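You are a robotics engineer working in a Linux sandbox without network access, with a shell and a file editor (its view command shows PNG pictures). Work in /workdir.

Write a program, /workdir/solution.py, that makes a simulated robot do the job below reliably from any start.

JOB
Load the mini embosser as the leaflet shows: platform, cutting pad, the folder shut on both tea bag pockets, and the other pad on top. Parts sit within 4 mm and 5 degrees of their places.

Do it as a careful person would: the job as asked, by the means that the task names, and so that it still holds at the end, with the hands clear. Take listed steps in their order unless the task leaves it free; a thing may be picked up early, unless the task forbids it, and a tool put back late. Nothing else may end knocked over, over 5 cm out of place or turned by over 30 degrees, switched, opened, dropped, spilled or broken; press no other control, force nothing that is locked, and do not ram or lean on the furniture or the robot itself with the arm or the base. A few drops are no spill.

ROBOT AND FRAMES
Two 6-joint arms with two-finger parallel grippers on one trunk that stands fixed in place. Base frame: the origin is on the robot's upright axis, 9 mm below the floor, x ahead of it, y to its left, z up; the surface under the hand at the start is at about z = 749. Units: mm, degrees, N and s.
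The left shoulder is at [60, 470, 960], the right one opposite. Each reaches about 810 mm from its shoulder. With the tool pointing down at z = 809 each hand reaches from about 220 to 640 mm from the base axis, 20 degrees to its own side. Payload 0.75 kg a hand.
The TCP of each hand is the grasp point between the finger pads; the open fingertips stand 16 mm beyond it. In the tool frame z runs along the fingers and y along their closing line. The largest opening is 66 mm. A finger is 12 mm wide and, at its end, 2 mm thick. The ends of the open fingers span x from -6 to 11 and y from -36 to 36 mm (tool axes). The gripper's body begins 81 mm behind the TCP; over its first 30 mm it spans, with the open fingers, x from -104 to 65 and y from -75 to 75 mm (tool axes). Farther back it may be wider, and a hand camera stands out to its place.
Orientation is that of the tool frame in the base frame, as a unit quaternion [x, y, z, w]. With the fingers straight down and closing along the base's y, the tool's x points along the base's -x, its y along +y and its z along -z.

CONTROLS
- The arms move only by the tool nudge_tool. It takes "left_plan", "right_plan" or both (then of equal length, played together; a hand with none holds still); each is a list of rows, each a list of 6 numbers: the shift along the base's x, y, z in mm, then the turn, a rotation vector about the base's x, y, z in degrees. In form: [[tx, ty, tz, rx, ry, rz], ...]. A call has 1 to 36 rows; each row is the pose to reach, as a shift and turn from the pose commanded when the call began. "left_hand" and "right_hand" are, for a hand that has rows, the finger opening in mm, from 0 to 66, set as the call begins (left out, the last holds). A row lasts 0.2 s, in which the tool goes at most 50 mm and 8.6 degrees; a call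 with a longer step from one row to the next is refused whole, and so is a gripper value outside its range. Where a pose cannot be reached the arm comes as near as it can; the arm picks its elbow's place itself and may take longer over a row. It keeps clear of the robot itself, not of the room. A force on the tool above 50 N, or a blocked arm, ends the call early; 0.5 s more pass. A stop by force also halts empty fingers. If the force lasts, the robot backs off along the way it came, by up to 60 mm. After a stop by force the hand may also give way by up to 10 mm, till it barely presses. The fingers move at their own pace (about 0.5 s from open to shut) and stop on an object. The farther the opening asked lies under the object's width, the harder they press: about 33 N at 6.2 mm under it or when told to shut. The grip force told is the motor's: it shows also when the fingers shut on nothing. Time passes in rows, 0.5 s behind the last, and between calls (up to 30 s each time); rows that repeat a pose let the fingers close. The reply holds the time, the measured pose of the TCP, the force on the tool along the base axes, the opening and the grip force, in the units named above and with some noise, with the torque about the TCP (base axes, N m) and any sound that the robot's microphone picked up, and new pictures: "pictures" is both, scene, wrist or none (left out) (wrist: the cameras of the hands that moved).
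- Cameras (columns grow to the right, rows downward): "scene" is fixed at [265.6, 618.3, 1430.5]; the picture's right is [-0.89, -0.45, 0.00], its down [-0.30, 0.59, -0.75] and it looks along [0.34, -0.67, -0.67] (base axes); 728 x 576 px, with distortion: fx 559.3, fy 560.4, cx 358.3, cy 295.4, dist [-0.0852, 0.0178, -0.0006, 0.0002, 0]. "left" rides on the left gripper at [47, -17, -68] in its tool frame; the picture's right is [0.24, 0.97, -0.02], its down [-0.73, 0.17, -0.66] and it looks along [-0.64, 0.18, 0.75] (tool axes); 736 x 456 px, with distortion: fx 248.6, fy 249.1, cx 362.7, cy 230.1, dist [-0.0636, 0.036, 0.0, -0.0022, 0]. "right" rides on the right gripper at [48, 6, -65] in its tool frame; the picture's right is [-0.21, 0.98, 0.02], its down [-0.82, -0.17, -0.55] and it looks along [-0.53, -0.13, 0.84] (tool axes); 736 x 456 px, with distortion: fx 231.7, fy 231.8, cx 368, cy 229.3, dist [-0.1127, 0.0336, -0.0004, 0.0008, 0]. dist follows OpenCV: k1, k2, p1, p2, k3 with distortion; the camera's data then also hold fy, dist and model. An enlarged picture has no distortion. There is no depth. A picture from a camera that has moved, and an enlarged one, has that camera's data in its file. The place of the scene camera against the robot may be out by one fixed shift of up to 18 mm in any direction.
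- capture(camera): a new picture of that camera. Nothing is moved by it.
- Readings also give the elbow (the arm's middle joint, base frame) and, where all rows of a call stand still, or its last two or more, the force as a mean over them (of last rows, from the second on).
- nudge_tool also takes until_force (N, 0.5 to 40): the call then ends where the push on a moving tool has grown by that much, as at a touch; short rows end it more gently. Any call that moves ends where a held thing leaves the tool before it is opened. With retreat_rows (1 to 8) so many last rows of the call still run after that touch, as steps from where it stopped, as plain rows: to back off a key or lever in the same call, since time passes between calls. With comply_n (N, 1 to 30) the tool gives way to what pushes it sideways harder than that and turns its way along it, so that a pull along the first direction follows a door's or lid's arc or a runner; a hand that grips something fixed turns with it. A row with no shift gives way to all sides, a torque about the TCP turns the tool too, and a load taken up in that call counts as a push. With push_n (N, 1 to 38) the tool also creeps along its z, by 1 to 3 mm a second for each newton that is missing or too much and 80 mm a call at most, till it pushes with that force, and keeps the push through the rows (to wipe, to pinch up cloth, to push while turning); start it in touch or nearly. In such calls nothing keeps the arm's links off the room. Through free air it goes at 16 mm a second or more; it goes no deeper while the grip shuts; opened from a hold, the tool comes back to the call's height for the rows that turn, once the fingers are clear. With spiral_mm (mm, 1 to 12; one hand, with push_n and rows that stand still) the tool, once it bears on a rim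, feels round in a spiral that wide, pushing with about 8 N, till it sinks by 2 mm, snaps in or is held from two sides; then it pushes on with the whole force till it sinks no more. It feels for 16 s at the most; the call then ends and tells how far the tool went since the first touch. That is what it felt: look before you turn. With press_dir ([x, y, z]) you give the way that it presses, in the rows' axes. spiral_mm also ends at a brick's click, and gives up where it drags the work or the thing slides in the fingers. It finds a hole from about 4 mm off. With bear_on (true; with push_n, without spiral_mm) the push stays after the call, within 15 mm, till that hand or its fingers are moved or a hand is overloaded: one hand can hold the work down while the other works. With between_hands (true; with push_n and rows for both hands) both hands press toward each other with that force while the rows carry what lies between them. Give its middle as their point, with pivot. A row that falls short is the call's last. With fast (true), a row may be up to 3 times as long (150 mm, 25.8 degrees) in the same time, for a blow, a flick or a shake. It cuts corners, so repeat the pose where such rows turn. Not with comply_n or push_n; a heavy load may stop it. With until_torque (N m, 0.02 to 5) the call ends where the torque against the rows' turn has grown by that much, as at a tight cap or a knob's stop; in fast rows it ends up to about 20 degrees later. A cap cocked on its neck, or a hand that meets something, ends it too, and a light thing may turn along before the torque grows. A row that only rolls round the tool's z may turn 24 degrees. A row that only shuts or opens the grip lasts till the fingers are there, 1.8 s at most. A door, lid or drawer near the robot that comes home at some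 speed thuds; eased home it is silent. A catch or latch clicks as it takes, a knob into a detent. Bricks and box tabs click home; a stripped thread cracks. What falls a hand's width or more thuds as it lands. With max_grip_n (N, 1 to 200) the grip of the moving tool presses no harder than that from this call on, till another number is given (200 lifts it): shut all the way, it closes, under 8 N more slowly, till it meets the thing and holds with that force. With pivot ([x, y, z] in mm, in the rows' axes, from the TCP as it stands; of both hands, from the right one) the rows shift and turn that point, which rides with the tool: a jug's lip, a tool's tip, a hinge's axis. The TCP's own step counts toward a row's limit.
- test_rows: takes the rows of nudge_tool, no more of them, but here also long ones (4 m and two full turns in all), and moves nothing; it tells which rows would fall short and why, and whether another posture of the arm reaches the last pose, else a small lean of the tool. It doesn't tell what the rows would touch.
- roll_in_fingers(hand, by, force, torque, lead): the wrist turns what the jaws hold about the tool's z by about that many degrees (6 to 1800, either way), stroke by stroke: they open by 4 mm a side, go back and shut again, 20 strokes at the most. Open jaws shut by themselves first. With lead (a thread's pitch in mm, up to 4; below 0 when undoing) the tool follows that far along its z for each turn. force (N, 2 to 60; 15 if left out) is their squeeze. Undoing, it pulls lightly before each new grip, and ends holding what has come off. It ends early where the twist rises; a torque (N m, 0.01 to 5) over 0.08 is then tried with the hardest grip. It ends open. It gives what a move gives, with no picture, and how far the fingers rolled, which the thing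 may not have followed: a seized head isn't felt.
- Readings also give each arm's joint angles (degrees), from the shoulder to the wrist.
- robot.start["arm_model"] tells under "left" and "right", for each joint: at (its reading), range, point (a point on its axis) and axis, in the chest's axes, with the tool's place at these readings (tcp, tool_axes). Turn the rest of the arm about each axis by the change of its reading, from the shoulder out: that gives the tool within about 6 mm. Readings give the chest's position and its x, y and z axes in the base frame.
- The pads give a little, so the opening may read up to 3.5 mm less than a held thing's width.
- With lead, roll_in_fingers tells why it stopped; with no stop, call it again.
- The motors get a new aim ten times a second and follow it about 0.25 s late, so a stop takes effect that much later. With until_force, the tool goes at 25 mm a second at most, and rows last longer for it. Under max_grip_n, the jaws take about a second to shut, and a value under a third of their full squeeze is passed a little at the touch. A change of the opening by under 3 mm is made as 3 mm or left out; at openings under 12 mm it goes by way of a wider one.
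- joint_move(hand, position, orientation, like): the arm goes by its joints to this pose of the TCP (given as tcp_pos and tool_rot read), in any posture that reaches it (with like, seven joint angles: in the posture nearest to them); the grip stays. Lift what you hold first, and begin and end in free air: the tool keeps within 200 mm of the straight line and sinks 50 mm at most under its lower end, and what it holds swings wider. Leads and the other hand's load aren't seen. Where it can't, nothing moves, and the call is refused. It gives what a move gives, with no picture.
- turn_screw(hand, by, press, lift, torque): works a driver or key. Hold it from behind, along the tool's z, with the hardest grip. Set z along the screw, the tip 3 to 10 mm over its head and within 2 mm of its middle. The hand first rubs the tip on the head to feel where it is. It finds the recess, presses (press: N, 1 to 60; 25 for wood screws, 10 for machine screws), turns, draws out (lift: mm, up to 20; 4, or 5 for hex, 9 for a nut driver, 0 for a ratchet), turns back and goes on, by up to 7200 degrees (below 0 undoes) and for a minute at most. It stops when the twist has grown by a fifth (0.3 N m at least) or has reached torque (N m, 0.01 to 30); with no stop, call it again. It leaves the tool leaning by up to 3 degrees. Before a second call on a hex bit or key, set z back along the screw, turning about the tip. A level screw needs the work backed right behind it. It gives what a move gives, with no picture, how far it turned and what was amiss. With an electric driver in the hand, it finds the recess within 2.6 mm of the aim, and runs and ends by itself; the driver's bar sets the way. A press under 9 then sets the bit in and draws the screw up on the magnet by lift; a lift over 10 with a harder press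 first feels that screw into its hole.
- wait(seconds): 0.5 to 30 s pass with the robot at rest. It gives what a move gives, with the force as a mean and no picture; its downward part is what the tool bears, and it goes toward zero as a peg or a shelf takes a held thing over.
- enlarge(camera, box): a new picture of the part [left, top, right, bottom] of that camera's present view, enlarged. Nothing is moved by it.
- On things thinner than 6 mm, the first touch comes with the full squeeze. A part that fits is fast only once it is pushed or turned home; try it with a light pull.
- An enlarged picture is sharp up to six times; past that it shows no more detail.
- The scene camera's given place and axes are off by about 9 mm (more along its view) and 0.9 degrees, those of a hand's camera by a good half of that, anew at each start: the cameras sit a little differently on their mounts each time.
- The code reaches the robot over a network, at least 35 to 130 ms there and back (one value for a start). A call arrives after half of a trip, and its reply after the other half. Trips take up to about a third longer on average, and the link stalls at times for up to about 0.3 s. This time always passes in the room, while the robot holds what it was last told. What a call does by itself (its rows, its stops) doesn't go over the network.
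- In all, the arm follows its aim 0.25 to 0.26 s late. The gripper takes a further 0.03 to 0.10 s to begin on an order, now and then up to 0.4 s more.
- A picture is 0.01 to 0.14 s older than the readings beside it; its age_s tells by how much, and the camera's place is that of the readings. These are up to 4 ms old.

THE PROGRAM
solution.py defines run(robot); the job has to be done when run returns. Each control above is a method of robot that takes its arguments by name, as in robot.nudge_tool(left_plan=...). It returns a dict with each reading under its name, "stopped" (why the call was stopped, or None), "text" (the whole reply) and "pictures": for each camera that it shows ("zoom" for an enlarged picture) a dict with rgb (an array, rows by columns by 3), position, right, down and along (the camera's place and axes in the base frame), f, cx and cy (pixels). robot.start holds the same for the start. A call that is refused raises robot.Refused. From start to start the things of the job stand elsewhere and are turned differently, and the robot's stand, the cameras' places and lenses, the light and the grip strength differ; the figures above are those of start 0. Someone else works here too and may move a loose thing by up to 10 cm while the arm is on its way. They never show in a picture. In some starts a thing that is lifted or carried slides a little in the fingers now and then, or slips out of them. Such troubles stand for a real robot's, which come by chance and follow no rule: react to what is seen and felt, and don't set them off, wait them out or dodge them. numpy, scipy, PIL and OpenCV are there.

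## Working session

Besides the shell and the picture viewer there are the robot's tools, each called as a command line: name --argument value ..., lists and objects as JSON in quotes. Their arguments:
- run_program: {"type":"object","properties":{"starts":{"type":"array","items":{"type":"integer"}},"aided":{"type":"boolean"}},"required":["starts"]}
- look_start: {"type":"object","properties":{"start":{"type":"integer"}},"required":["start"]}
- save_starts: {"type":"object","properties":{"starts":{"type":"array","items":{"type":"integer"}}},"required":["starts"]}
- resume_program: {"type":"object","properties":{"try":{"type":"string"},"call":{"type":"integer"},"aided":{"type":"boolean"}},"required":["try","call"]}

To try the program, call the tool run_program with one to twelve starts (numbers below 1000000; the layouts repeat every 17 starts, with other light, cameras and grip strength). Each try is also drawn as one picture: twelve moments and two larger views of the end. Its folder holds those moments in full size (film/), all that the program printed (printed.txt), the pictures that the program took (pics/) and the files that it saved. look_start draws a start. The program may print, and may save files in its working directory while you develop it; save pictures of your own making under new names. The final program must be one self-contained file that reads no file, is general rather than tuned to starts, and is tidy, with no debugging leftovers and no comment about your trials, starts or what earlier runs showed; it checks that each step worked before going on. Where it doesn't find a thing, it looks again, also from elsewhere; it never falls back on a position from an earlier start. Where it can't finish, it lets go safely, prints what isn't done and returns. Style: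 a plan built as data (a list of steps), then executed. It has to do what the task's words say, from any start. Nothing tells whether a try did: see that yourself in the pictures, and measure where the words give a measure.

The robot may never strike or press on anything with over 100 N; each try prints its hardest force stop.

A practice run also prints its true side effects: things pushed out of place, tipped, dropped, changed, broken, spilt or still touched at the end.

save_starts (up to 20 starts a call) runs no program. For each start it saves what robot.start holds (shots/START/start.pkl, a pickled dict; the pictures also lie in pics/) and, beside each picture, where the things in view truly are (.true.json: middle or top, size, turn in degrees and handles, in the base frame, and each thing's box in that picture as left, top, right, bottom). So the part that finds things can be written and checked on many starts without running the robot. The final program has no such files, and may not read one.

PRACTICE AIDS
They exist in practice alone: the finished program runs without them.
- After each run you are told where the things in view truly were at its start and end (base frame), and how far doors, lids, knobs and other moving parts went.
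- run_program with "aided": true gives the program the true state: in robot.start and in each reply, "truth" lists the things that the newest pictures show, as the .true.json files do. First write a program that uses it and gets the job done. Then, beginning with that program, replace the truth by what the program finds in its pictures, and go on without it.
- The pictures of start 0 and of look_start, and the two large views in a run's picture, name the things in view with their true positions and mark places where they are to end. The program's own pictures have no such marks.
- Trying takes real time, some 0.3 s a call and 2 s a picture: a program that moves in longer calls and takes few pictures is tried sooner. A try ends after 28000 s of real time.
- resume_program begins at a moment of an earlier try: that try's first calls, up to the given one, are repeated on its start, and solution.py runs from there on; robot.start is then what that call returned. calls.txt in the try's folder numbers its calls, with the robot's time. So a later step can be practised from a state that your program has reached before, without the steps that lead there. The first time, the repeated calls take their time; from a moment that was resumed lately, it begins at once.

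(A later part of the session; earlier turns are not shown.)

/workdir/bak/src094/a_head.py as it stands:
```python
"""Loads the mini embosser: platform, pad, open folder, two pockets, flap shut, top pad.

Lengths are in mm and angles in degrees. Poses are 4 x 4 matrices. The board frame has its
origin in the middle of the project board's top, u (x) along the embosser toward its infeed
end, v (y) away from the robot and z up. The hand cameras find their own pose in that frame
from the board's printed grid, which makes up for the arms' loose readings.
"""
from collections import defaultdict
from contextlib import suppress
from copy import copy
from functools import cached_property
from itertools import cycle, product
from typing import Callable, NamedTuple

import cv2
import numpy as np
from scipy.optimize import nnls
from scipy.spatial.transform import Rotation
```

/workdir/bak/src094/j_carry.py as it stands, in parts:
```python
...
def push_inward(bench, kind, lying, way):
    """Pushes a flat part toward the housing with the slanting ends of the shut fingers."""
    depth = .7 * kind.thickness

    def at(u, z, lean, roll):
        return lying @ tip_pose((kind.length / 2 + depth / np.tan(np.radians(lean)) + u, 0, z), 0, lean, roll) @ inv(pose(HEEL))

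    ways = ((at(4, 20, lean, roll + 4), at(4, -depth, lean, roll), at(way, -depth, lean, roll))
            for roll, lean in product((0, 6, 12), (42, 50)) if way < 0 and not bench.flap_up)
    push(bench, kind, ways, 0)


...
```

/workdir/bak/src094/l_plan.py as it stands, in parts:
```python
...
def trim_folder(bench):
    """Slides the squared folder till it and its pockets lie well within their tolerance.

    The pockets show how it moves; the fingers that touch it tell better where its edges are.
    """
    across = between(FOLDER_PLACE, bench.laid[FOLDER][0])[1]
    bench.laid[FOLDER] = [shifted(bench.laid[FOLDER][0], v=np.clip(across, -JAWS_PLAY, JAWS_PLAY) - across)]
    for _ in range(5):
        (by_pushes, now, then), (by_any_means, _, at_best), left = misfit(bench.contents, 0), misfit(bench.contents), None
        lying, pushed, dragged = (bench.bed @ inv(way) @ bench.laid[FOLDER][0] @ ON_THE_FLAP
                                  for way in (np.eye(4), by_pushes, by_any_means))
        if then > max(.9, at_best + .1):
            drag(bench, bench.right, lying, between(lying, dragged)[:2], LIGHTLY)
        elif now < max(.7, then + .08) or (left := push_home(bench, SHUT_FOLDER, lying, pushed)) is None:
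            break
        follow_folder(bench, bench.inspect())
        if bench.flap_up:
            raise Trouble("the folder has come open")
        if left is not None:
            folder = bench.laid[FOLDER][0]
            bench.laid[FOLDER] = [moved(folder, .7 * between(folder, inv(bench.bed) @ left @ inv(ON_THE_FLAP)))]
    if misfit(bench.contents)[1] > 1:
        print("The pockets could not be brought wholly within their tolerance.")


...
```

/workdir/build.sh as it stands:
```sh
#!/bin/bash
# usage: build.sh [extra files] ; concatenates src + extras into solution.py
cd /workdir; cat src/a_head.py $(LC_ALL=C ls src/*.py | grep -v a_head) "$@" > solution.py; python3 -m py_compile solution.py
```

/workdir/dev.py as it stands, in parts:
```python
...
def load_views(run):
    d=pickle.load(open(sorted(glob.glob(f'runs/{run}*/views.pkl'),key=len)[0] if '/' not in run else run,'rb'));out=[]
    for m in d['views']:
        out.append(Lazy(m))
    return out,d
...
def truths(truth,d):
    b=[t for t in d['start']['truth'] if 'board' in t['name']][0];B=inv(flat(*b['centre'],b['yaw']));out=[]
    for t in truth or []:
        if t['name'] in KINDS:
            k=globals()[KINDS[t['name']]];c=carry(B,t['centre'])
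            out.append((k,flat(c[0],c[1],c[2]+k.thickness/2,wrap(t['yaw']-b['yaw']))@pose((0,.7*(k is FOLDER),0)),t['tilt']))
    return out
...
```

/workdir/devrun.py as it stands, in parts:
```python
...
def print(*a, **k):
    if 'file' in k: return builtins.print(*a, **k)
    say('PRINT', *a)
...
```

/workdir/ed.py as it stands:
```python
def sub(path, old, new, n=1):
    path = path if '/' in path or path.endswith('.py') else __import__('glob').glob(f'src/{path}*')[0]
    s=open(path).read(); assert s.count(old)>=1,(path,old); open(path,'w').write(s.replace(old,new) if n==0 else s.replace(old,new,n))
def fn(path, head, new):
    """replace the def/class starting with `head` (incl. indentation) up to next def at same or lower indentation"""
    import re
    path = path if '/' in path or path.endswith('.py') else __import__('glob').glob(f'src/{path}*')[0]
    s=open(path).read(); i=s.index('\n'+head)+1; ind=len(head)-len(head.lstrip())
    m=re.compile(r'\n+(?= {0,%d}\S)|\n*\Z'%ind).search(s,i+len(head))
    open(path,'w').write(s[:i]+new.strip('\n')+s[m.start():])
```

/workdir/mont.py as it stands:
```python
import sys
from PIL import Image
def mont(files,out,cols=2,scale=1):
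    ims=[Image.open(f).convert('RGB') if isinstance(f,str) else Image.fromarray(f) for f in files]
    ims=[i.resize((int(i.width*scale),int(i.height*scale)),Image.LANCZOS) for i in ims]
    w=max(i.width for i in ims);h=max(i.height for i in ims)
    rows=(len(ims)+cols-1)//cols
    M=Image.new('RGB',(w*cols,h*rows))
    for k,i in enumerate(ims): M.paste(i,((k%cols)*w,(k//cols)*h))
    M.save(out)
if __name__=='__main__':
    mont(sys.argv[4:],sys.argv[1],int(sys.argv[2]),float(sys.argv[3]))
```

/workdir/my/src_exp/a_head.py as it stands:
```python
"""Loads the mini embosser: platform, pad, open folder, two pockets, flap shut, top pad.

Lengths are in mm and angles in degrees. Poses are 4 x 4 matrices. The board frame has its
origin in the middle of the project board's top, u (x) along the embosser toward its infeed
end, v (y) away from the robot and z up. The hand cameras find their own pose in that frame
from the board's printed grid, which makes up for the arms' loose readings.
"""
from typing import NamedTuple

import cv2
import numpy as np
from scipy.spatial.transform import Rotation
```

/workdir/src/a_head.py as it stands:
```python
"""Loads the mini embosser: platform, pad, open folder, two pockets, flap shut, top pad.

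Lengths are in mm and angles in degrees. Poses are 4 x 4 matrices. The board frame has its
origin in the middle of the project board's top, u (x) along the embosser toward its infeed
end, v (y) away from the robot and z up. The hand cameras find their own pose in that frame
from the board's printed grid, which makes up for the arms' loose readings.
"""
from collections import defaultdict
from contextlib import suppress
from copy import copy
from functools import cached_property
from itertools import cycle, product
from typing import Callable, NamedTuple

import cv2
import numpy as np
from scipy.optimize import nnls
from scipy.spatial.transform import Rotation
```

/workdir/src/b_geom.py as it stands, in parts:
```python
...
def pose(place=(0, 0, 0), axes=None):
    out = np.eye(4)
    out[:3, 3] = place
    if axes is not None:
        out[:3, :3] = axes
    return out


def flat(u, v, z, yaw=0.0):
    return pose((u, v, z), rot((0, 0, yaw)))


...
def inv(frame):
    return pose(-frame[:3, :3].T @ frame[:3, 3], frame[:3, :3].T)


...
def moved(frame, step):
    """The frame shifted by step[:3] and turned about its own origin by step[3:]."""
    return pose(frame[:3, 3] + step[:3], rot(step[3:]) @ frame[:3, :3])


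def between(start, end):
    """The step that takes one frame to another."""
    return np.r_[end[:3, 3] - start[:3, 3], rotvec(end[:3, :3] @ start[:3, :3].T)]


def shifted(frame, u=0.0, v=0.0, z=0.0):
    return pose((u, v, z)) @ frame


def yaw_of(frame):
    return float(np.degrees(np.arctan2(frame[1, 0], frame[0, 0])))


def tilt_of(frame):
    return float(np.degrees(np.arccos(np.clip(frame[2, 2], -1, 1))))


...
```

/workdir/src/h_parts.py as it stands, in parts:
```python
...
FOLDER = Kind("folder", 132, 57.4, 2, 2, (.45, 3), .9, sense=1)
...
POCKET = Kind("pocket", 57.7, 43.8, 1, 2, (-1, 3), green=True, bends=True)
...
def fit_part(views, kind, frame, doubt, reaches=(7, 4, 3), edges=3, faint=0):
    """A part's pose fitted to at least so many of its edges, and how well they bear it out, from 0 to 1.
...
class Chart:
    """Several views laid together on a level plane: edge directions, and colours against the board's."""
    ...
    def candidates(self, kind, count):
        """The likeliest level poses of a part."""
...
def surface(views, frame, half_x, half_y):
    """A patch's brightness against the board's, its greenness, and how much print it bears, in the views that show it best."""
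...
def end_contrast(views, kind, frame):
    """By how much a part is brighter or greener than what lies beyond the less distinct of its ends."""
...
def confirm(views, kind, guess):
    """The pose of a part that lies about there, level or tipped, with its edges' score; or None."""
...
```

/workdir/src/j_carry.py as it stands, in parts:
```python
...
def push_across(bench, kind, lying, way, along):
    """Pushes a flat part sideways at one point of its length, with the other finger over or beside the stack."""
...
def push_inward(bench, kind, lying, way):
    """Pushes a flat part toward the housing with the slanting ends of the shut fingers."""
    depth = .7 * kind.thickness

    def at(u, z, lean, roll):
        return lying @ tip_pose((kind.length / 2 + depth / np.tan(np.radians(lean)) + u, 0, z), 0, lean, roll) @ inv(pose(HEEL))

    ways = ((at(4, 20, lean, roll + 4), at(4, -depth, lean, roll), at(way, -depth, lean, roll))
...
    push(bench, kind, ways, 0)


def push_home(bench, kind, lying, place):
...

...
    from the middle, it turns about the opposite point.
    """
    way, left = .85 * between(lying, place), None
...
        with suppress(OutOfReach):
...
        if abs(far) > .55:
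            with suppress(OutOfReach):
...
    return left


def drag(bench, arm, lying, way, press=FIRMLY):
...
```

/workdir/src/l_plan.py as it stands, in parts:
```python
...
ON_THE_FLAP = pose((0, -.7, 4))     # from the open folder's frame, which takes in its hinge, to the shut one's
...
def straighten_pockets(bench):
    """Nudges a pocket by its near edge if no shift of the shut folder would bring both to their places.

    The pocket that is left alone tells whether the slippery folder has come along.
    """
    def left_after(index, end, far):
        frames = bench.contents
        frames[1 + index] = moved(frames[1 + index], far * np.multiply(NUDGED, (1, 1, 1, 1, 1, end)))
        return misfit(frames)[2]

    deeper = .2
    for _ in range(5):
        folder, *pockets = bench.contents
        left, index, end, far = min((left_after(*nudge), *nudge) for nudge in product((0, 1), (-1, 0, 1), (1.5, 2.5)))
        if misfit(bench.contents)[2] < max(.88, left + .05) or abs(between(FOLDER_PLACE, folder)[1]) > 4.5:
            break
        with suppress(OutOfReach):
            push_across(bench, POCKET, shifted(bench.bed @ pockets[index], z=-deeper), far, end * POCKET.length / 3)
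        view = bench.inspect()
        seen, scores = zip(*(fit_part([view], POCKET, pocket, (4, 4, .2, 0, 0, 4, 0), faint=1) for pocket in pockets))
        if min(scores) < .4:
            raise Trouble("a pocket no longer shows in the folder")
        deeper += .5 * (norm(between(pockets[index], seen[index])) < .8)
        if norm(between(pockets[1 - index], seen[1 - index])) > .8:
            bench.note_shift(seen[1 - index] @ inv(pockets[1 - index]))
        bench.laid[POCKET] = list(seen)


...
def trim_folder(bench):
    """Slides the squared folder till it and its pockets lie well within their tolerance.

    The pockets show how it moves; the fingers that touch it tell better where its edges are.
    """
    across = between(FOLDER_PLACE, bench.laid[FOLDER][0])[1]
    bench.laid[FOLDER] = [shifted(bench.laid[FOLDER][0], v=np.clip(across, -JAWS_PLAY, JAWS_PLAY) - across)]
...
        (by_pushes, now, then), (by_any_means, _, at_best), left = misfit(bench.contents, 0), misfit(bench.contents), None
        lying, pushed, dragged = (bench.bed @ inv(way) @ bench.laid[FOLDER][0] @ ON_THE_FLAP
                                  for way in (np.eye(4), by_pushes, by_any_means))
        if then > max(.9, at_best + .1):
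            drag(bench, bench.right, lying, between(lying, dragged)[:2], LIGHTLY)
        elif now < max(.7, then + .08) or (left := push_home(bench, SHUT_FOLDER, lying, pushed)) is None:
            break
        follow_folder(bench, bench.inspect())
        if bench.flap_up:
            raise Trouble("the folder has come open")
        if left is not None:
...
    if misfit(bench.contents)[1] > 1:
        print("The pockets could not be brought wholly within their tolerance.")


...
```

```bash
cd /workdir && cat src/h_parts.py
```

```text
# ---------------------------------------------------------------- finding the parts

class Kind(NamedTuple):
    """A flat part. Its pose is that of the middle of its top, with x along its length."""
    name: str
    length: float
    width: float
    thickness: float
    corner: float       # how much of each edge is lost to its corners
    shade: tuple        # the range of its brightness, as the log of a multiple of the board's
    opacity: float = 1.0
    sense: int = 0      # 1 if it is always brighter than what lies round it
    green: bool = False
    bends: bool = False


PLATFORM = Kind("platform", 146, 58, 13.5, 3, (.15, 3))
PAD = Kind("cutting pad", 146, 58, 3, 7, (0, .5), .45, bends=True)
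FOLDER = Kind("folder", 132, 57.4, 2, 2, (.45, 3), .9, sense=1)
SHUT_FOLDER = Kind("shut folder", 132, 56, 6, 2, (0, 3))
FLAP = Kind("flap", 132, 56, 2, 2, (0, 3), .4)
POCKET = Kind("pocket", 57.7, 43.8, 1, 2, (-1, 3), green=True, bends=True)
HINGE = (0.0, 27.8, 1.0)


def flap_pose(folder, angle):
    """The flap's inner face when it stands open by that angle."""
    return folder @ pose(HINGE, rot((180 - angle, 0, 0))) @ pose((0, 28.5, -1))


def outline(kind, frame, eye, bow=0.0):
    """Probes round a part as seen from the eye: its far, near, right and left edge."""
    eye, probes = carry(inv(frame), eye), []
    half = np.array([kind.length, kind.width, 0]) / 2
    for out in np.array([(0, 1, 0), (0, -1, 0), (1, 0, 0), (-1, 0, 0)]):
        along = np.abs(out[[1, 0, 2]]) * half
        edge = stroke(out * half - along, out * half + along, out, 3.5, kind.corner)
        if (eye - out * half) @ out > 0:
            edge[::1 if kind.thickness < 5 else 2, :, 2] -= kind.thickness
        edge[..., 2] -= kind.bends * bow * np.abs(edge[..., 0] / half[0]) ** 1.6
        probes.append(edge)
    return [carry(frame, edge) for edge in probes]


def fit_part(views, kind, frame, doubt, reaches=(7, 4, 3), edges=3, faint=0):
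    """A part's pose fitted to at least so many of its edges, and how well they bear it out, from 0 to 1.

    The doubt is that of its shift and turn in its own axes, and of its bow. So many faint edges do not count.
    A green part is first fitted by its colour, as its print has edges too.
    """
    def probes(step, view):
        return np.vstack(outline(kind, frame @ moved(np.eye(4), step[:6]), view.frame[:3, 3], step[6]))

    step, doubt = np.zeros(7), np.maximum(doubt, .01)
    if kind.green:
        tinted = [view.showing(view.in_green) for view in views]
        step, reaches = fit_edges(tinted, probes, step, doubt, (18, 12, 8, 5, 3), 1, .05)[0], (3, 3)
    if kind is FOLDER:
        views = [view.showing(view.seamless) for view in views]
    step, _, met, seen = fit_edges(views, probes, step, doubt, reaches, kind.sense)
    ends = np.cumsum([len(edge) for edge in outline(kind, frame, frame[:3, 3])])[:-1]
    shares = sorted(hits.sum() / tries.sum() for hits, tries in zip(np.split(met, ends), np.split(seen, ends))
                    if tries.sum() > 5)[faint:]
    return frame @ moved(np.eye(4), step[:6]), (shares[0] + np.mean(shares)) / 2 if len(shares) >= edges else 0.0


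class Chart:
    """Several views laid together on a level plane: edge directions, and colours against the board's."""

    CELL = 2.0

    def __init__(self, views, middle, half):
        self.corner = np.array([middle[0] - half[0], middle[1] - half[1], middle[2]])
        total = count = 0
        for view in views:
            fine, valid = view.from_above(pose(middle), *half, self.CELL / 2)
            plain = cv2.morphologyEx(np.log(fine + 12), cv2.MORPH_OPEN, np.ones((4, 4), np.uint8), anchor=(1, 1))
            plain = cv2.GaussianBlur(np.roll(plain, (1, 1), (0, 1)), (0, 0), 1.3)[::2, ::2]
            valid = cv2.erode(valid.astype(np.uint8), np.ones((9, 9), np.uint8))[::2, ::2, None]
            down, right = np.gradient(plain, axis=(0, 1))
            twice = ((right + 1j * down) ** 2).mean(2)
            twice /= np.abs(twice) + .022 ** 2
            total = total + np.dstack([twice.real, twice.imag, plain - view.ground()]) * valid
            count = count + valid.astype(np.float32)
        mean = (total / np.maximum(count, 1)).astype(np.float32)
        self.edges, self.colour, self.valid = mean[..., :2], mean[..., 2:], count[..., 0] > 0

    def matches(self, kind):
        """Where the colour is the part's."""
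        shade = self.colour.mean(2)
        green = self.colour[..., 1] - self.colour[..., 0] > .25
        return (shade > kind.shade[0]) & (shade < kind.shade[1]) & (green == kind.green)

    def candidates(self, kind, count):
        """The likeliest level poses of a part."""
        size = int(np.hypot(kind.length, kind.width) / 2 / self.CELL) + 2
        grid = lattice(size * self.CELL, size * self.CELL, self.CELL)[..., :2]
        colour = np.where(self.valid, self.matches(kind), .5).astype(np.float32)
        yaws, scores = np.arange(-90, 90, 3), []
        for yaw in yaws:
            x, y = np.moveaxis(np.abs(grid @ rot((0, 0, yaw))[:2, :2]) - (kind.length / 2, kind.width / 2), 2, 0)
            facing = self.edges @ rot((0, 0, 2 * yaw))[:2, 0].astype(np.float32)
            terms = [(np.where(self.valid, np.maximum(sign * facing, 0) ** 2, .2).astype(np.float32),
                      np.exp(-.5 * (across / 1.3) ** 2) * (along < -kind.corner))
                     for sign, across, along in ((1, x, y), (-1, y, x))] + [(colour, (x < -2) & (y < -2))]
            scores.append(np.prod([cv2.filter2D(image, -1, (mask / mask.sum()).astype(np.float32))
                                   for image, mask in terms], 0))
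        best, turn = np.max(scores, 0) * self.valid, np.argmax(scores, 0)
        for _ in range(count):
            row, col = np.unravel_index(best.argmax(), best.shape)
            yield flat(*(self.corner + np.array([col, row, 0]) * self.CELL), yaws[turn[row, col]])
            cv2.circle(best, (int(col), int(row)), int(.3 * kind.width / self.CELL), 0, -1)


def surface(views, frame, half_x, half_y):
    """A patch's brightness against the board's, its greenness, and how much print it bears, in the views that show it best."""
    patches, found = [view.from_above(frame, half_x, half_y, .8) for view in views], []
    enough = max(.3, *(.6 * valid.mean() for _, valid in patches))
    for view, (colours, valid) in zip(views, patches):
        if valid.mean() > enough:
            colours = np.log(colours + 12) - view.ground()
            grey = cv2.blur(colours.mean(2), (2, 2))
            ink = cv2.morphologyEx(grey, cv2.MORPH_BLACKHAT, np.ones((1, 9), np.uint8))
            found.append((np.median(grey[valid]), np.median((colours[..., 1] - colours[..., 0])[valid]),
                          np.percentile(ink[valid], 70)))
    return np.median(found, 0) if found else np.full(3, np.nan)


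def end_contrast(views, kind, frame):
    """By how much a part is brighter or greener than what lies beyond the less distinct of its ends."""
    steps = []
    for way in (frame, frame @ flat(0, 0, 0, 180)):
        inner, outer = (surface(views, way @ pose((kind.length / 2 + side, 0, 0)), 3, kind.width / 2 - 8) for side in (-5, 5))
        steps.append((inner - outer)[:2].max())
    return np.nan_to_num(steps, nan=1.0).min()


def flap_contrast(views, folder, angle):
    """How plainly the flap's free edges show where they would be at that angle, from 0 to 1."""
    steps = [0.0]
    for view in views:
        far, _, right, left = outline(FLAP, flap_pose(folder, angle), view.frame[:3, 3])
        slopes, _, _, seen = edge_profiles(view, np.vstack([far, right, left]), 3)
        steps += list(np.minimum(norm(slopes.sum(1) / 4)[seen] / .25, 1))
    return float(np.mean(steps))


def identify(views, kind, frame):
    """The pose turned the right way round if what lies there looks like that part, or None.

    The platform's title and the folder's flap are on the +y side, a pocket's notch is at its +x end.
    """
    shade, green, _ = surface(views, frame, kind.length / 2 - 4, kind.width / 2 - 4)
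    if not kind.shade[0] < shade < kind.shade[1] or (green > .25) != kind.green:
        return None
    ways = sorted((frame, frame @ flat(0, 0, 0, 180)), key=lambda way: abs(yaw_of(way)))
    if kind is POCKET:
        signs = [-surface(views, way @ pose((22, 0, 0)), 4, 14)[1] for way in ways]
        return ways[np.argmax(signs)] if np.ptp(signs) > .15 else None
    titles = [surface(views, way @ pose((0, 15.5, 0)), 54, 4)[2] for way in ways]
    if (np.ptp(titles) > .07) != (kind is PLATFORM):
        return None
    if kind is FOLDER:
        flaps = [flap_contrast(views, way, 180) for way in ways]
        return ways[np.argmax(flaps)] if np.ptp(flaps) > .15 else None
    return ways[np.argmax(titles)] if kind is PLATFORM else ways[0]


def confirm(views, kind, guess):
    """The pose of a part that lies about there, level or tipped, with its edges' score; or None."""
    edges = 3 if len(views) > 1 else 4
    frame, score = fit_part(views, kind, guess, (4, 4, 5, 0, 0, 4, 1), (9, 5, 3), edges)
    if kind.green:
        other, other_score = fit_part(views, kind, frame, (4, 4, 6, 2, 8, 4, .3), edges=edges)
        if tilt_of(other) > 6 and other_score > score - .1:
            frame, score = other, other_score
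    if score < .75:
        for tip in ((0, 0, 0), (22, 0, 0), (-22, 0, 0), (0, 14, 0), (0, -14, 0)):
            other, better = fit_part(views, kind, guess @ pose((0, 0, norm(tip) / 2), rot(tip)),
                                     (8, 8, 8, 8, 8, 5, 1), (14, 9, 5, 3), edges)
            if better > score + .12:
                frame, score = other, better - .1
    score *= min(end_contrast(views, kind, frame) / .15, 1)
    frame = identify(views, kind, frame) if score > .6 and frame[2, 3] > kind.thickness - 5 else None
    return None if frame is None else (frame, score)


def search(views, kind, middle, half, levels):
    """The poses of all parts of a kind that show in a region at about these heights, the surest first."""
    guesses = (guess for level in levels for guess in Chart(views, (*middle, level), half).candidates(kind, 4))
    frames = []
    for frame, _ in sorted(filter(None, (confirm(views, kind, guess) for guess in guesses)), key=lambda pair: -pair[1]):
        if all(norm(frame[:2, 3] - other[:2, 3]) > .6 * kind.width for other in frames):
            frames.append(frame)
    return frames


def beyond(kind, points):
    """How far points of a part's frame lie outside it."""
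    return (np.abs(points[..., :2]) - (kind.length / 2, kind.width / 2)).max(-1)


def best_match(image, grid, weights):
    """The shift and turn at which weights(points) gather most from an image over the grid, and how much."""
    best = (np.eye(4), 0.0)
    for yaw in np.arange(-15, 15.1, .75):
        score = cv2.filter2D(image.astype(np.float32), -1, weights(grid @ rot((0, 0, yaw))).astype(np.float32),
                             borderType=cv2.BORDER_CONSTANT)
        if score.max() > best[1]:
            best = (flat(*grid.reshape(-1, 3)[score.argmax()], yaw), float(score.max()))
    return best


def new_layer(before, after, kind, place, pockets=()):
    """The pose of a pale layer that was laid near its place between two views from one spot, or None.

    What is overexposed in the first view may be brighter than it shows. Pockets may hide much of the layer.
    """
    half, cell = (kind.length / 2 + 30, kind.width / 2 + 24), .5
    (old, was_seen), (new, is_seen) = (view.from_above(place, *half, cell, ()) for view in (before, after))
    was_white, is_white = (cv2.dilate(image, np.ones((3, 3), np.uint8)) > 248 for image in (old, new))
    old, new = (cv2.GaussianBlur(image, (0, 0), 1.2) for image in (old, new))
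    valid = cv2.erode((was_seen & is_seen).astype(np.uint8), np.ones((7, 7), np.uint8)).astype(bool)
    grid = lattice(*half, cell)
    for pocket in pockets:
        valid &= beyond(POCKET, carry(inv(pocket) @ place, grid)) > 1.5
    core = valid & (beyond(kind, grid) < (-1 if pockets else -8))
    if core.sum() < 1000:
        return None
    plain, telling = core & ~(was_white | is_white).all(-1), core & ~(was_white & is_white).all(-1)
    old *= np.median(((new + 12) / (old + 12))[valid & (beyond(kind, grid) > 8)], 0)
    veiled = old * (1 - kind.opacity)
    veiled += np.median((new - veiled)[plain if plain.sum() > 200 and kind.opacity < .8 else core], 0)
    models = (np.where(was_white, np.maximum(model, new), model).clip(0, 255) for model in (old, veiled))
    bare, covered = (norm(np.log((new + 12) / (model + 12))) / np.sqrt(3) for model in models)

    def weights(points):
        mask = np.clip(.5 - beyond(kind, points) / cell, 0, 1)
        return mask / mask.sum()

    step, score = best_match((bare - covered) / (bare + covered + .04) * valid, grid, weights)
    return place @ step if score > .11 * max(telling.sum() / core.sum(), .4) else None


def change(before, after, plane, half_x, half_y):
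    """How much the colours differ over a good part of a patch between two views from one spot."""
    (old, was_seen), (new, is_seen) = (view.from_above(plane, half_x, half_y, .8) for view in (before, after))
    step = np.abs(np.log((new + 12) / (old + 12)) - after.ground() + before.ground()).mean(2) * (was_seen & is_seen)
    return float(np.percentile(cv2.morphologyEx(step, cv2.MORPH_OPEN, np.ones((3, 3), np.uint8)), 80))


def greenness(view, plane, half, cell):
    colours, valid = view.from_above(plane, *half, cell, ())
    return cv2.GaussianBlur(np.log((colours[..., 1] + 12) / (colours[..., 0] + 12)), (0, 0), 1.2), valid


def against_rim(outside, cell, inner, rim):
    """Weights that set a shape against its rim, from how far each point lies outside it and which points count."""
    inner, rim = np.clip(.5 - outside / cell, 0, 1) * inner, np.clip(.5 + outside / cell, 0, 1) * rim
    return inner / inner.sum() - rim / rim.sum()


def see_bed(view, guess):
    """How the embosser stands against its plan, from the lip of its green cover and from its rails; or None.

    The guess stays unless the view plainly shows otherwise. The lip's far end does not count: the flap may veil it.
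    """
    half, cell, lip, end = (45, 85), .5, pose(COVER_LIP), BED_ENDS[1]
    green, valid = greenness(view, guess @ lip, half, cell)

    def weights(points):
        front, side = points[..., 0], -points[..., 1] - RAIL_OUTER
        along, corner = (abs(front) < 4) & (abs(side + 30) < 30), (abs(side) < 8) & (abs(front + 3) < 2.5)
        return (2 * against_rim(front, cell, along, along) + against_rim(side, cell, corner, corner)) / 3

    step, score = best_match((green - np.median(green)).clip(0, .25) * valid, lattice(*half, cell), weights)
    if score < .14:
        return None
    rails = [stroke((-35, BED_V + side * RAIL_OUTER, RAIL_TOP), (end, BED_V + side * RAIL_OUTER, RAIL_TOP), (0, side, 0))
             for side in (-1, 1)]

    def bed(shift):
        return guess @ lip @ flat(step[0, 3], shift[0], 0, shift[1]) @ inv(lip)

    starts = [(0, 0)] * bool(abs(step[1, 3]) < 4) + [(step[1, 3], yaw_of(step) + turn) for turn in (0, -2, 2)]
    for start in starts:
        shift, _, met, _ = fit_edges([view], lambda shift, _: carry(bed(shift), np.vstack(rails)), start, (2, 1.5),
                                     (6, 4, 3), 1, .15)
        miss = between(*(frame @ pose((STACK_U, BED_V, 0)) for frame in (guess, bed(shift))))[[0, 1, 5]] * (.6, 1, 1)
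        if met[:len(rails[0])].mean() > .7:
            return bed(shift) if norm(miss) > 1.7 else guess
    return guess @ lip @ step @ inv(lip) if norm(step[:2, 3]) > 6 else guess


def veiled_pockets(view, place, pockets):
    """Where pockets that lay round a place have since got to, more or less together, and how green they still show."""
    half, cell = (100, 56), .5
    grid, (green, valid) = lattice(*half, cell), greenness(view, place, half, cell)
    low, high = np.percentile(green[beyond(FOLDER, grid) < 0], (20, 80))

    def weights(points):
        near = [carry(inv(pocket) @ place, points) for pocket in pockets]
        outside = np.min([beyond(POCKET, own) for own in near], 0)
        notched = np.any([(own[..., 0] > 8) & (beyond(POCKET, own) < 0) for own in near], 0)
        return against_rim(outside, cell, ~notched, outside < 4)

    step, score = best_match((green.clip(low, high) - low) * valid, grid, weights)
    together = (place @ step @ inv(place) @ pocket for pocket in pockets)
    return [fit_part([view], POCKET, pocket, (1.5, 1.5, 0, 0, 0, 2, 0))[0] for pocket in together], score


def amid(frames):
    """The level pose halfway between two, with x from the first to the second."""
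    first, second = (frame[:2, 3] for frame in frames)
    return flat(*(first + second) / 2, 0, np.degrees(np.arctan2(*(second - first)[::-1])))


def pattern(view, frame, half_x, half_y):
    """The fine pattern on a patch, at two points to the millimetre."""
    colours, valid = view.from_above(frame, half_x, half_y, .5, ())
    colours = np.log(colours + 12)
    return (cv2.GaussianBlur(colours, (0, 0), 2) - cv2.GaussianBlur(colours, (0, 0), 8)) * valid[..., None]


def slid_by(kind, before, was, after, guess):
    """How far along its length a printed part lies from a guess, by its pattern in an earlier view; or None."""
    half = kind.width / 2 - 7
    scores = cv2.matchTemplate(pattern(after, guess, 36, half + 3), pattern(before, was, 22, half), cv2.TM_CCORR_NORMED)
    return scores.max(0).argmax() / 2 - 14 if scores.max() > .55 else None
```

```bash
cd /workdir && cp -r src bak/src094 && python3 - <<'E'
from ed import *
fn('j_', 'def push_home(', '''
def push_home(bench, kind, lying, place):
    """Pushes a part toward its place, inward or else across; gives where the fingers have left it, or None.

    Pushed inward, it may swerve, so it has to be looked at again. Pushed sideways a third of its length
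    from the middle, it turns about the opposite point.
    """
    way, left = .85 * between(lying, place), None
    ends = [(along, way[1] + along * np.radians(way[5])) for along in (kind.length / 3, -kind.length / 3)]
    if -way[0] > max(.55, *(abs(far) / 2 for _, far in ends)):
        with suppress(OutOfReach):
            push_inward(bench, kind, lying, way[0])
            return shifted(lying, way[0])
    for along, far in ends:
        if abs(far) > .55:
            with suppress(OutOfReach):
                push_across(bench, kind, lying, far, along)
                left = lying = moved(lying, (0, far / 2, 0, 0, 0, np.degrees(far / 2 / along)))
    return left
''')
sub('j_', "for roll, lean in product((0, 6, 12), (42, 50)) if way < 0 and not bench.flap_up)", "for roll, lean in product((0, 6, 12), (42, 50)) if not bench.flap_up)")
sub('l_', """            folder = bench.laid[FOLDER][0]
            bench.laid[FOLDER] = [moved(folder, .7 * between(folder, inv(bench.bed) @ left @ inv(ON_THE_FLAP)))]""",
"""            folder, felt = bench.laid[FOLDER][0], np.abs(between(lying, left)) > .01
            bench.laid[FOLDER] = [moved(folder, .7 * felt * between(folder, inv(bench.bed) @ left @ inv(ON_THE_FLAP)))]""")
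sub('l_', """    for _ in range(5):
        (by_pushes""", """    for _ in range(6):
        (by_pushes""")
E
cat src/b_geom.py | sed -n 1,100p | grep -n -A6 "def moved\|def between\|def shifted"; ./build.sh devlog.py devrun.py
```

```text
41:def moved(frame, step):
42-    """The frame shifted by step[:3] and turned about its own origin by step[3:]."""
43-    return pose(frame[:3, 3] + step[:3], rot(step[3:]) @ frame[:3, :3])
44-
45-
46:def between(start, end):
47-    """The step that takes one frame to another."""
48-    return np.r_[end[:3, 3] - start[:3, 3], rotvec(end[:3, :3] @ start[:3, :3].T)]
49-
50-
51:def shifted(frame, u=0.0, v=0.0, z=0.0):
52-    return pose((u, v, z)) @ frame
53-
54-
55-def yaw_of(frame):
56-    return float(np.degrees(np.arctan2(frame[1, 0], frame[0, 0])))
57-
```

run_program --starts '[127]' --aided true

```text
start 127: the program ran to its end; ended at 662 s after 250 calls; force stops 0; side effects: none; picture: runs/095_start127/film.png
truly, at the start (base frame, mm): mini platform middle [656.0, -372.0, 762.0], turned -68.0 degrees; mini cutting pad middle [506.0, -302.0, 767.0], turned -89.0 degrees; mini embossing folder middle [368.0, 149.0, 769.0], turned -102.0 degrees; small tea bag pocket middle [383.0, -11.0, 766.0], turned -83.0 degrees; small tea bag pocket middle [387.0, -126.0, 766.0], turned -91.0 degrees; mini cutting pad middle [403.0, -306.0, 767.0], turned -87.0 degrees; mini folder flap middle [424.0, 137.0, 769.0], turned to 180.0 degrees (shut 0.0, open 180.0); mini crank middle [546.0, 11.0, 822.0], turned to -0.0 degrees (shut 0.0, open 360.0); mini embosser middle [568.0, -18.0, 805.0], turned -88.0 degrees; mini roller middle [567.0, 5.0, 775.0], turned to -0.0 degrees (shut 0.0, open 360.0);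 grey project board middle [495.0, -82.0, 756.0], turned -88.0 degrees
truly, at the end (base frame, mm): mini platform middle [571.0, -94.0, 792.0], turned -88.0 degrees; mini cutting pad middle [506.0, -302.0, 767.0], turned -89.0 degrees; mini embossing folder middle [570.0, -95.0, 803.0], turned -88.0 degrees; small tea bag pocket middle [569.0, -63.0, 805.0], turned -88.0 degrees; small tea bag pocket middle [390.0, -107.0, 766.0], turned -104.0 degrees; mini cutting pad middle [571.0, -95.0, 801.0], turned -88.0 degrees; mini folder flap middle [601.0, -94.0, 833.0], turned to 92.1 degrees (shut 0.0, open 180.0); grey project board middle [495.0, -82.0, 756.0], turned -88.0 degrees; mini crank middle [546.0, 11.0, 822.0], turned to -0.2 degrees (shut 0.0, open 360.0); mini embosser middle [568.0, -17.0, 805.0], turned -88.0 degrees; mini roller middle [567.0, 5.0, 775.0], turned to -0.2 degrees (shut 0.0, open 360.0); leaflet middle [809.0, -63.0, 876.0], turned -84.0 degrees
truly, parts that move: mini folder flap turns from 0 (shut) to 180 (open) degrees: 180 at the start, 92.1 to 180 on the way, 92.1 at the end; mini crank turns from 0 (shut) to 360 (open) degrees: -0 at the start, -0.2 to -0 on the way, -0.2 at the end; mini roller turns from 0 (shut) to 360 (open) degrees: -0 at the start, -0.2 to -0 on the way, -0.2 at the end
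```

```bash
cd /workdir && cat runs/095_start127/dev.txt | cut -c1-220 | tail -40; cat runs/095_start127/printed.txt | tail -5
```

```text
[27] slid [-235.8 -118.2   14.5] -13.7 t0 [-8.  0.] TRUE[-242. -120.   13.] -14.0 t0 
[44] took platform [295.3 151.3  13.1] 20.2 t0 TRUE[295. 151.   6.] 20.0 t0  open 58.1 21.9 held [-6.88  0.   -7.25]
[45]  hand [2.5 0.  0. ] droop 0 [292.1 146.8  22. ] 20.2 t8 TRUE[294. 148.  16.] 20.0 t0 
[52]  hand [0. 0. 0.] droop 0 [254.4  78.2  17.8] -0.0 t0 TRUE[258.  77.  11.] 0.0 t8 
[71] took platform [256.9  80.4  13.2] -0.1 t0 TRUE[257.  81.   6.] 0.0 t0  open 57.2 26.8 held [ 2.07  0.   -4.11]
[72]  hand [0. 0. 0.] droop 0 [255.7  80.2  35.5] -0.1 t0 TRUE[256.  80.  29.] 0.0 t0 
[73]  hand [0. 0. 0.] droop 0 [183.   75.5  56.4] 0.2 t0 TRUE[184.  76.  50.] 0.0 t0 
[76]  hand [0. 0. 0.] droop 0 [16.2 75.3 53.4] -0.2 t0 TRUE[17. 75. 47.] 0.0 t0 
[83] CHECK platform [15.1 74.5 43.7] 0.5 t0 TRUE[16. 76. 36.] 0.0 t0   
[83] checkpoint step1
[101] took cutting pad [220.  -99.7  12.2] 0.9 t0 TRUE[222. -99.  11.] 1.0 t0  open 57.8 2.4 held [-0.46  0.   -6.55]
[102]  hand [0. 0. 0.] droop 0 [219.6 -99.6  40.3] 1.2 t1 TRUE[ 221. -100.   35.] 1.0 t0 
[103]  hand [0. 0. 0.] droop 0 [ 42.1 -29.3  70.7] 0.1 t0 TRUE[ 44. -30.  65.] 0.0 t0 
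[107]  hand [0. 0. 0.] droop 0 [15.4 74.4 62.9] 0.0 t1 TRUE[17. 74. 57.] 0.0 t1 
[114] CHECK cutting pad [18.  76.  46.7] 0.0 t0 TRUE[18. 75. 45.] 0.0 t0   
[120] pushed in -2.5
[122] CHECK cutting pad [15.  75.5 46.7] 0.8 t0 TRUE[16. 76. 45.] 0.0 t0   
[122] checkpoint step2
[133]  pinch left 1.4  TRUE[-221.  -68.   79.]  t 180.0
[133] scooped [-243.  -119.4   14.5] -13.8 t0 -> [-236.4 -122.6   73.1] -12.4 t25 TRUE[-235. -123.   71.] -12.0 t25 
[134]  pinch left 1.4  TRUE[-81. -87. 118.]  t 180.0
[139]  pinch right 1.1 [-81.8 -88.1 118. ] 0.4 t65 TRUE[-81. -88. 118.]  t 179.9
[143]  pinch right 1.1 [-59.4 -48.2  99.7] -0.2 t45 TRUE[-59. -47. 100.]  t 180.0
[151] measured [-0.3 -1.5  0.  -0.   0.  -0.7] [-59.  -48.1 101.2] 0.3 t45 TRUE[-59. -47. 100.]  t 180.0
[153]  pinch right 1.1 [ 22.   15.6 100.9] -0.3 t93 TRUE[ 24.  15. 101.]  t 180.0
[158]  pinch right 1.1 [ 14.8 104.1  81.9] -0.0 t93 TRUE[ 16. 105.  82.]  t 92.1
[161] CHECK folder [14.6 75.5 48.7] -0.4 t0 TRUE[16. 75. 47.] 0.0 t0  TRUE[ 16. 106.  77.]  t 92.1 
[161] checkpoint step3
[177] took pocket [ -95.3 -114.8    8.7] 19.4 t16 TRUE[-100. -117.   14.] 19.0 t14  open 42.1 1.2 held [-1.39  0.   -2.36]
[178]  hand [5. 0. 0.] droop 0 [-100.8 -115.2   29.9] 19.9 t18 TRUE[-101. -116.   35.] 19.0 t14 
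[179]  hand [0. 0. 0.] droop 0 [  9.4 -36.4  72.1] -0.5 t0 TRUE[ 11. -36.  75.] -1.0 t4 
[184]  hand [0. 0. 0.] droop 0 [-17.2  69.3  74.8] -0.3 t30 TRUE[-16.  68.  78.] 1.0 t33 
[191] CHECK pocket [-17.2  74.6  49.7] 0.4 t0 TRUE[-16.  75.  49.] 0.0 t0  TRUE[ 16. 106.  77.]  t 92.1 
[191] checkpoint step4
[215] PRINT the outer pocket in the folder: no pocket is to be seen
[222] CHECK pocket None TRUE[-16.  75.  49.] 0.0 t0  TRUE[ 16. 106.  77.]  t 92.1 
[242] PRINT the outer pocket in the folder: no pocket is to be seen
[249] CHECK pocket None TRUE[-16.  75.  49.] 0.0 t0  TRUE[ 16. 106.  77.]  t 92.1 
[249] PRINT Stopped, as it did not work in several attempts. Not done: the outer pocket in the folder; the pockets straightened; the folder shut; the layers squared up; the pockets trimmed to their places; the other pad 
[250] cpu 119.16218634799999
```

```bash
cd /workdir && cat dev.py | head -70; cat sh2.py; cat t_118.py; ls runs/095_start127 | head -20
```

```text
import glob,pickle,json,time,sys
from mont import mont
for _f in ['src/a_head.py']+[f for f in sorted(glob.glob('src/*.py')) if f!='src/a_head.py']:
    exec(compile(open(_f).read(),_f,'exec'))
np.set_printoptions(precision=2,suppress=True,linewidth=200)
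def board_of(truth):
    b=[t for t in truth if 'board' in t['name']][0]
    return flat(*b['centre'],b['yaw'])
def u8(a,g=1): return np.clip(a*g,0,255).astype(np.uint8)
def reading(r,h): return pose(r[h+'_tcp_pos'],Rotation.from_quat(r[h+'_tool_rot']).as_matrix())
def draw(v,probes,im=None,col=(255,0,0),r=8):
    if im is None: im=u8(255*(v.rgb/255)**.7)
    pts=probes[:,0] if np.ndim(probes)==3 else probes
    for p in v.pixels(pts):
        if p[0]>-100: cv2.circle(im,tuple(np.round(p*8).astype(int).tolist()),r,col,-1,cv2.LINE_AA,3)
    return im
def load_views(run):
    d=pickle.load(open(sorted(glob.glob(f'runs/{run}*/views.pkl'),key=len)[0] if '/' not in run else run,'rb'));out=[]
    for m in d['views']:
        out.append(Lazy(m))
    return out,d
class Lazy:
    def __init__(s,m): s.m=m; s.call=m['call']; s.side=m['side']
    def __call__(s):
        m=s.m;v=View(dict(m['pic'],rgb=cv2.imdecode(m['jpg'],1)))
        for k in('call','side','frame','tip','joints','opening','located','truth'): setattr(v,k,m[k])
        v.clear=np.unpackbits(m['clear'])[:v.rows*v.cols].reshape(v.rows,v.cols).astype(bool)
        return v
def fake_arm(s,side):
    class Rb: pass
    rb=Rb();rb.start=pickle.load(open(f'shots/{s}/start.pkl','rb'));T={}
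    for c in('scene','left','right'):
        for t in json.load(open(f'shots/{s}/pics/000_{c}.true.json'))['things']: T[t['name']]=t
    b=T['grey project board'];R=Arm(rb,side);R.model.board=flat(*b['centre'],b['yaw']);R.T=T
    return R
KINDS={'mini platform':'PLATFORM','mini cutting pad':'PAD','mini embossing folder':'FOLDER','small tea bag pocket':'POCKET'}
def truths(truth,d):
    b=[t for t in d['start']['truth'] if 'board' in t['name']][0];B=inv(flat(*b['centre'],b['yaw']));out=[]
    for t in truth or []:
        if t['name'] in KINDS:
            k=globals()[KINDS[t['name']]];c=carry(B,t['centre'])
            out.append((k,flat(c[0],c[1],c[2]+k.thickness/2,wrap(t['yaw']-b['yaw']))@pose((0,.7*(k is FOLDER),0)),t['tilt']))
    return out
def rect(v,P,hu,hv,cell=.4):
    im,ok=v.from_above(P,hu,hv,cell);return u8(im*(.4+.6*ok[...,None]))[::-1].copy()
def arms_of(run,step):
    exec(open('devlog.py').read().split('def restore')[1].join(['def restore','']),globals())
    return restore(None,sorted(glob.glob(f'runs/{run}*/step{step}.ckpt'),key=len)[0])
from dev import *
# usage: sh2.py scale cols run:call ...
ims=[];C={}
for a in sys.argv[3:]:
    run,c=a.split(':')
    if run not in C: C[run]=load_views(run)
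    V,d=C[run];l=min(V,key=lambda l:abs(l.call-int(c)));v=l()
    im=u8(255*(v.rgb/255)**.7);cv2.putText(im,f'{run[4:]}:{v.call}',(5,28),0,.8,(255,0,0),2);ims.append(im)
mont(ims,'my/a.png',int(sys.argv[2]),float(sys.argv[1]))
from dev import *
V,d=load_views('093_start118');views=[l() for l in V if l.side=='right' and 11<=l.call<=18]
print([v.call for v in views]);K=PLATFORM
T=[t for t in truths(d['start']['truth'],d) if t[0] is K][0][1];print(T[:3,3],yaw_of(T))
for g in list(Chart(views,(110,0,13.5),(280,200)).candidates(K,4))+[T]:
    f,s=fit_part(views,K,g,(4,4,5,0,0,4,1),(9,5,3),3)
    ways=(f,f@flat(0,0,0,180))
    print(g[:2,3],round(yaw_of(g)),f[:3,3],round(s,2),end_contrast(views,K,f),surface(views,f,69,25),[surface(views, way @ pose((0, 15.5, 0)), 54, 4)[2] for way in ways])
for v in views: print(v.call,[surface([v], way @ pose((0, 15.5, 0)), 54, 4) for way in ways])
calls.txt
dev.txt
film
film.png
moves.pkl
pics
printed.txt
solution.py
step1.bench
step1.ckpt
step2.bench
step2.ckpt
step3.bench
step3.ckpt
step4.bench
step4.ckpt
views.pkl
```

```bash
cd /workdir && python3 sh2.py 0.7 2 095_start127:193 095_start127:194 095_start127:195 095_start127:213 && cat > t_127.py <<'E'
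from dev import *
V,d=load_views('095_start127');views=[l() for l in V if l.side=='right' and 193<=l.call<=196]
print([v.call for v in views]);K=POCKET
for v in views: print(v.call,[(t[1][:3,3],yaw_of(t[1]),t[2]) for t in truths(v.truth,d) if t[0] is K])
for n in (1,2,3):
  vs=views[:n]
  for lev in (1,12):
    for g in list(Chart(vs,(40,-110,lev),(110,110)).candidates(K,2)):
        f,s=fit_part(vs,K,g,(4,4,5,0,0,4,1),(9,5,3),3)
        o,s2=fit_part(vs,K,f,(4,4,6,2,8,4,.3),edges=3)
        print(n,lev,g[:2,3],round(yaw_of(g)),f[:3,3],round(s,2),'|',o[:3,3],round(tilt_of(o)),round(s2,2),end_contrast(vs,K,f).round(2),surface(vs,f,25,18),[round(-surface(vs, way @ pose((22, 0, 0)), 4, 14)[1],2) for way in (f,f@flat(0,0,0,180))], confirm(vs,K,g) is not None)
E
python3 t_127.py
```

```text
[193, 194, 195]
193 [(array([-16.41,  74.62,  49.5 ]), 0.0, 0), (array([  21.32, -105.81,   10.5 ]), -16.0, 0)]
194 [(array([-16.41,  74.62,  49.5 ]), 0.0, 0), (array([  21.32, -105.81,   10.5 ]), -16.0, 0)]
195 [(array([-16.41,  74.62,  49.5 ]), 0.0, 0), (array([  21.32, -105.81,   10.5 ]), -16.0, 0)]
1 1 [  18. -106.] -15 [  21.38 -106.03    9.96] 1.0 | [  21.38 -106.03    9.91] 1 1.0 0.04 [0.37 0.52 0.01] [np.float32(0.04), np.float32(-0.52)] False
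1 1 [  30. -108.] -9 [  30.23 -108.5     9.93] 0.55 | [  21.33 -106.03    9.89] 0 0.95 0.11 [0.4  0.42 0.01] [np.float32(0.04), np.float32(-0.62)] False
1 12 [  22. -106.] -18 [  21.37 -106.03   10.04] 1.0 | [  21.38 -106.03    9.92] 1 1.0 0.04 [0.37 0.52 0.01] [np.float32(0.04), np.float32(-0.52)] False
1 12 [  34. -108.] -12 [  30.24 -108.5     9.98] 0.55 | [  21.34 -106.03    9.89] 0 0.95 0.11 [0.4  0.42 0.01] [np.float32(0.04), np.float32(-0.62)] False
2 1 [  16. -106.] -15 [  21.32 -106.08   10.13] 0.97 | [  21.28 -106.08   10.22] 0 0.95 0.05 [0.37 0.53 0.01] [np.float32(0.02), np.float32(-0.52)] False
2 1 [  28. -108.] -12 [  21.36 -106.09   10.08] 1.0 | [  21.32 -106.08   10.26] 0 0.97 0.05 [0.37 0.53 0.01] [np.float32(0.02), np.float32(-0.52)] False
2 12 [  20. -106.] -15 [  21.31 -106.08   10.17] 0.97 | [  21.32 -106.08   10.26] 0 0.97 0.05 [0.37 0.53 0.01] [np.float32(0.02), np.float32(-0.52)] False
2 12 [  32. -108.] -12 [  21.35 -106.09   10.14] 1.0 | [  21.32 -106.08   10.26] 0 0.97 0.05 [0.37 0.53 0.01] [np.float32(0.02), np.float32(-0.53)] False
3 1 [  16. -106.] -15 [  21.24 -106.05   10.04] 0.97 | [  21.21 -106.04   10.09] 0 0.95 0.05 [0.37 0.53 0.01] [np.float32(0.04), np.float32(-0.52)] False
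3 1 [  28. -108.] -12 [  21.25 -106.06   10.  ] 0.97 | [  21.21 -106.04   10.09] 0 0.95 0.05 [0.37 0.53 0.01] [np.float32(0.04), np.float32(-0.52)] False
3 12 [  20. -106.] -15 [  21.24 -106.05   10.1 ] 0.97 | [  21.21 -106.04   10.09] 0 0.95 0.05 [0.37 0.53 0.01] [np.float32(0.04), np.float32(-0.52)] False
3 12 [  32. -108.] -12 [  21.24 -106.05   10.05] 0.97 | [  21.21 -106.04   10.09] 0 0.95 0.05 [0.37 0.53 0.01] [np.float32(0.04), np.float32(-0.52)] False
```

View /workdir/my/a.png

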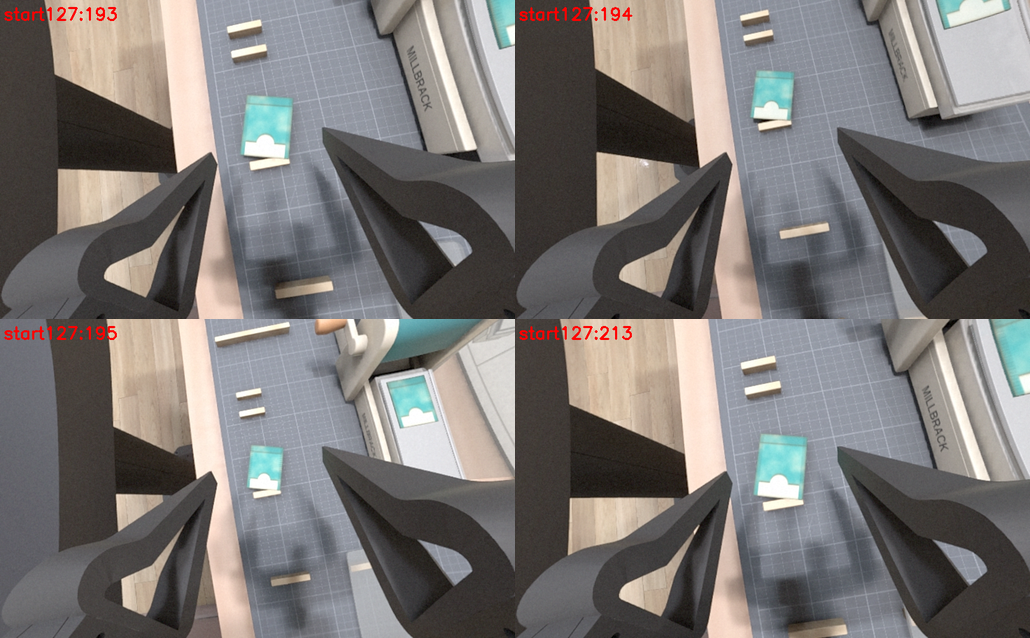

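```bash
cd /workdir && cat t_search.py | head -40; echo ----; cat t_lie.py | head -40; du -sh runs; df -h . | tail -1
```

```text
from dev import *
for run in sys.argv[1:]:
    V,d=load_views(run);print(run)
    for side,kinds,mid,half in (('left',(FOLDER,),(-200,-50,13),(160,140)),('right',(PLATFORM,PAD,POCKET),(110,0,12),(270,200))):
        vs=[l() for l in V if l.side==side][1:7]
        if not vs: continue
        T=[t for v in vs[::-1] for t in truths(v.truth,d)]
        for k in kinds:
            t=time.time();F=search(vs,k,mid,half,4)
            for f in F:
                P=min([p for kk,p,_ in T if kk is k],key=lambda p:norm(p[:3,3]-f[:3,3]))
                print('  ',k.name,f[:3,3],between(P,f),round(fit_part(vs,k,f,np.zeros(7),(3,))[1],2),round(time.time()-t,1))
----
from dev import *
import re,os
def cases():
    out=pickle.load(open('my/lie.pkl','rb')) if os.path.exists('my/lie.pkl') else {}
    for p in sorted(glob.glob('runs/04[3-9]*/dev.txt')+glob.glob('runs/0[5-9]*/dev.txt')):
        run=p.split('/')[1]
        if run in out: continue
        out[run]=[];V,d=load_views(p.replace('dev.txt','views.pkl'))
        if not d['start'].get('truth') or d['start']['t']>0: continue
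        for line in open(p):
            m=re.match(r'\[(\d+)\] took pocket \[(.*?)\] (\S+) t(\d+)',line)
            if m:
                ls=[l for l in V if l.call<=int(m[1])][-3:];c=np.array(m[2].split(),float);Ts=[]
                for l in ls:
                    T=[t for t in truths(l.m['truth'],d) if t[0] is POCKET]
                    Ts.append(min(T,key=lambda t:norm(t[1][:3,3]-c))[1:] if T else None)
                if all(t is not None for t in Ts): out[run].append(dict(views=[l.m for l in ls],T=Ts,old=(c,float(m[3]),float(m[4]))))
    pickle.dump(out,open('my/lie.pkl','wb'));return out
C=cases()
18G	runs
/dev/vda        252G   21G   61G  26% /
```

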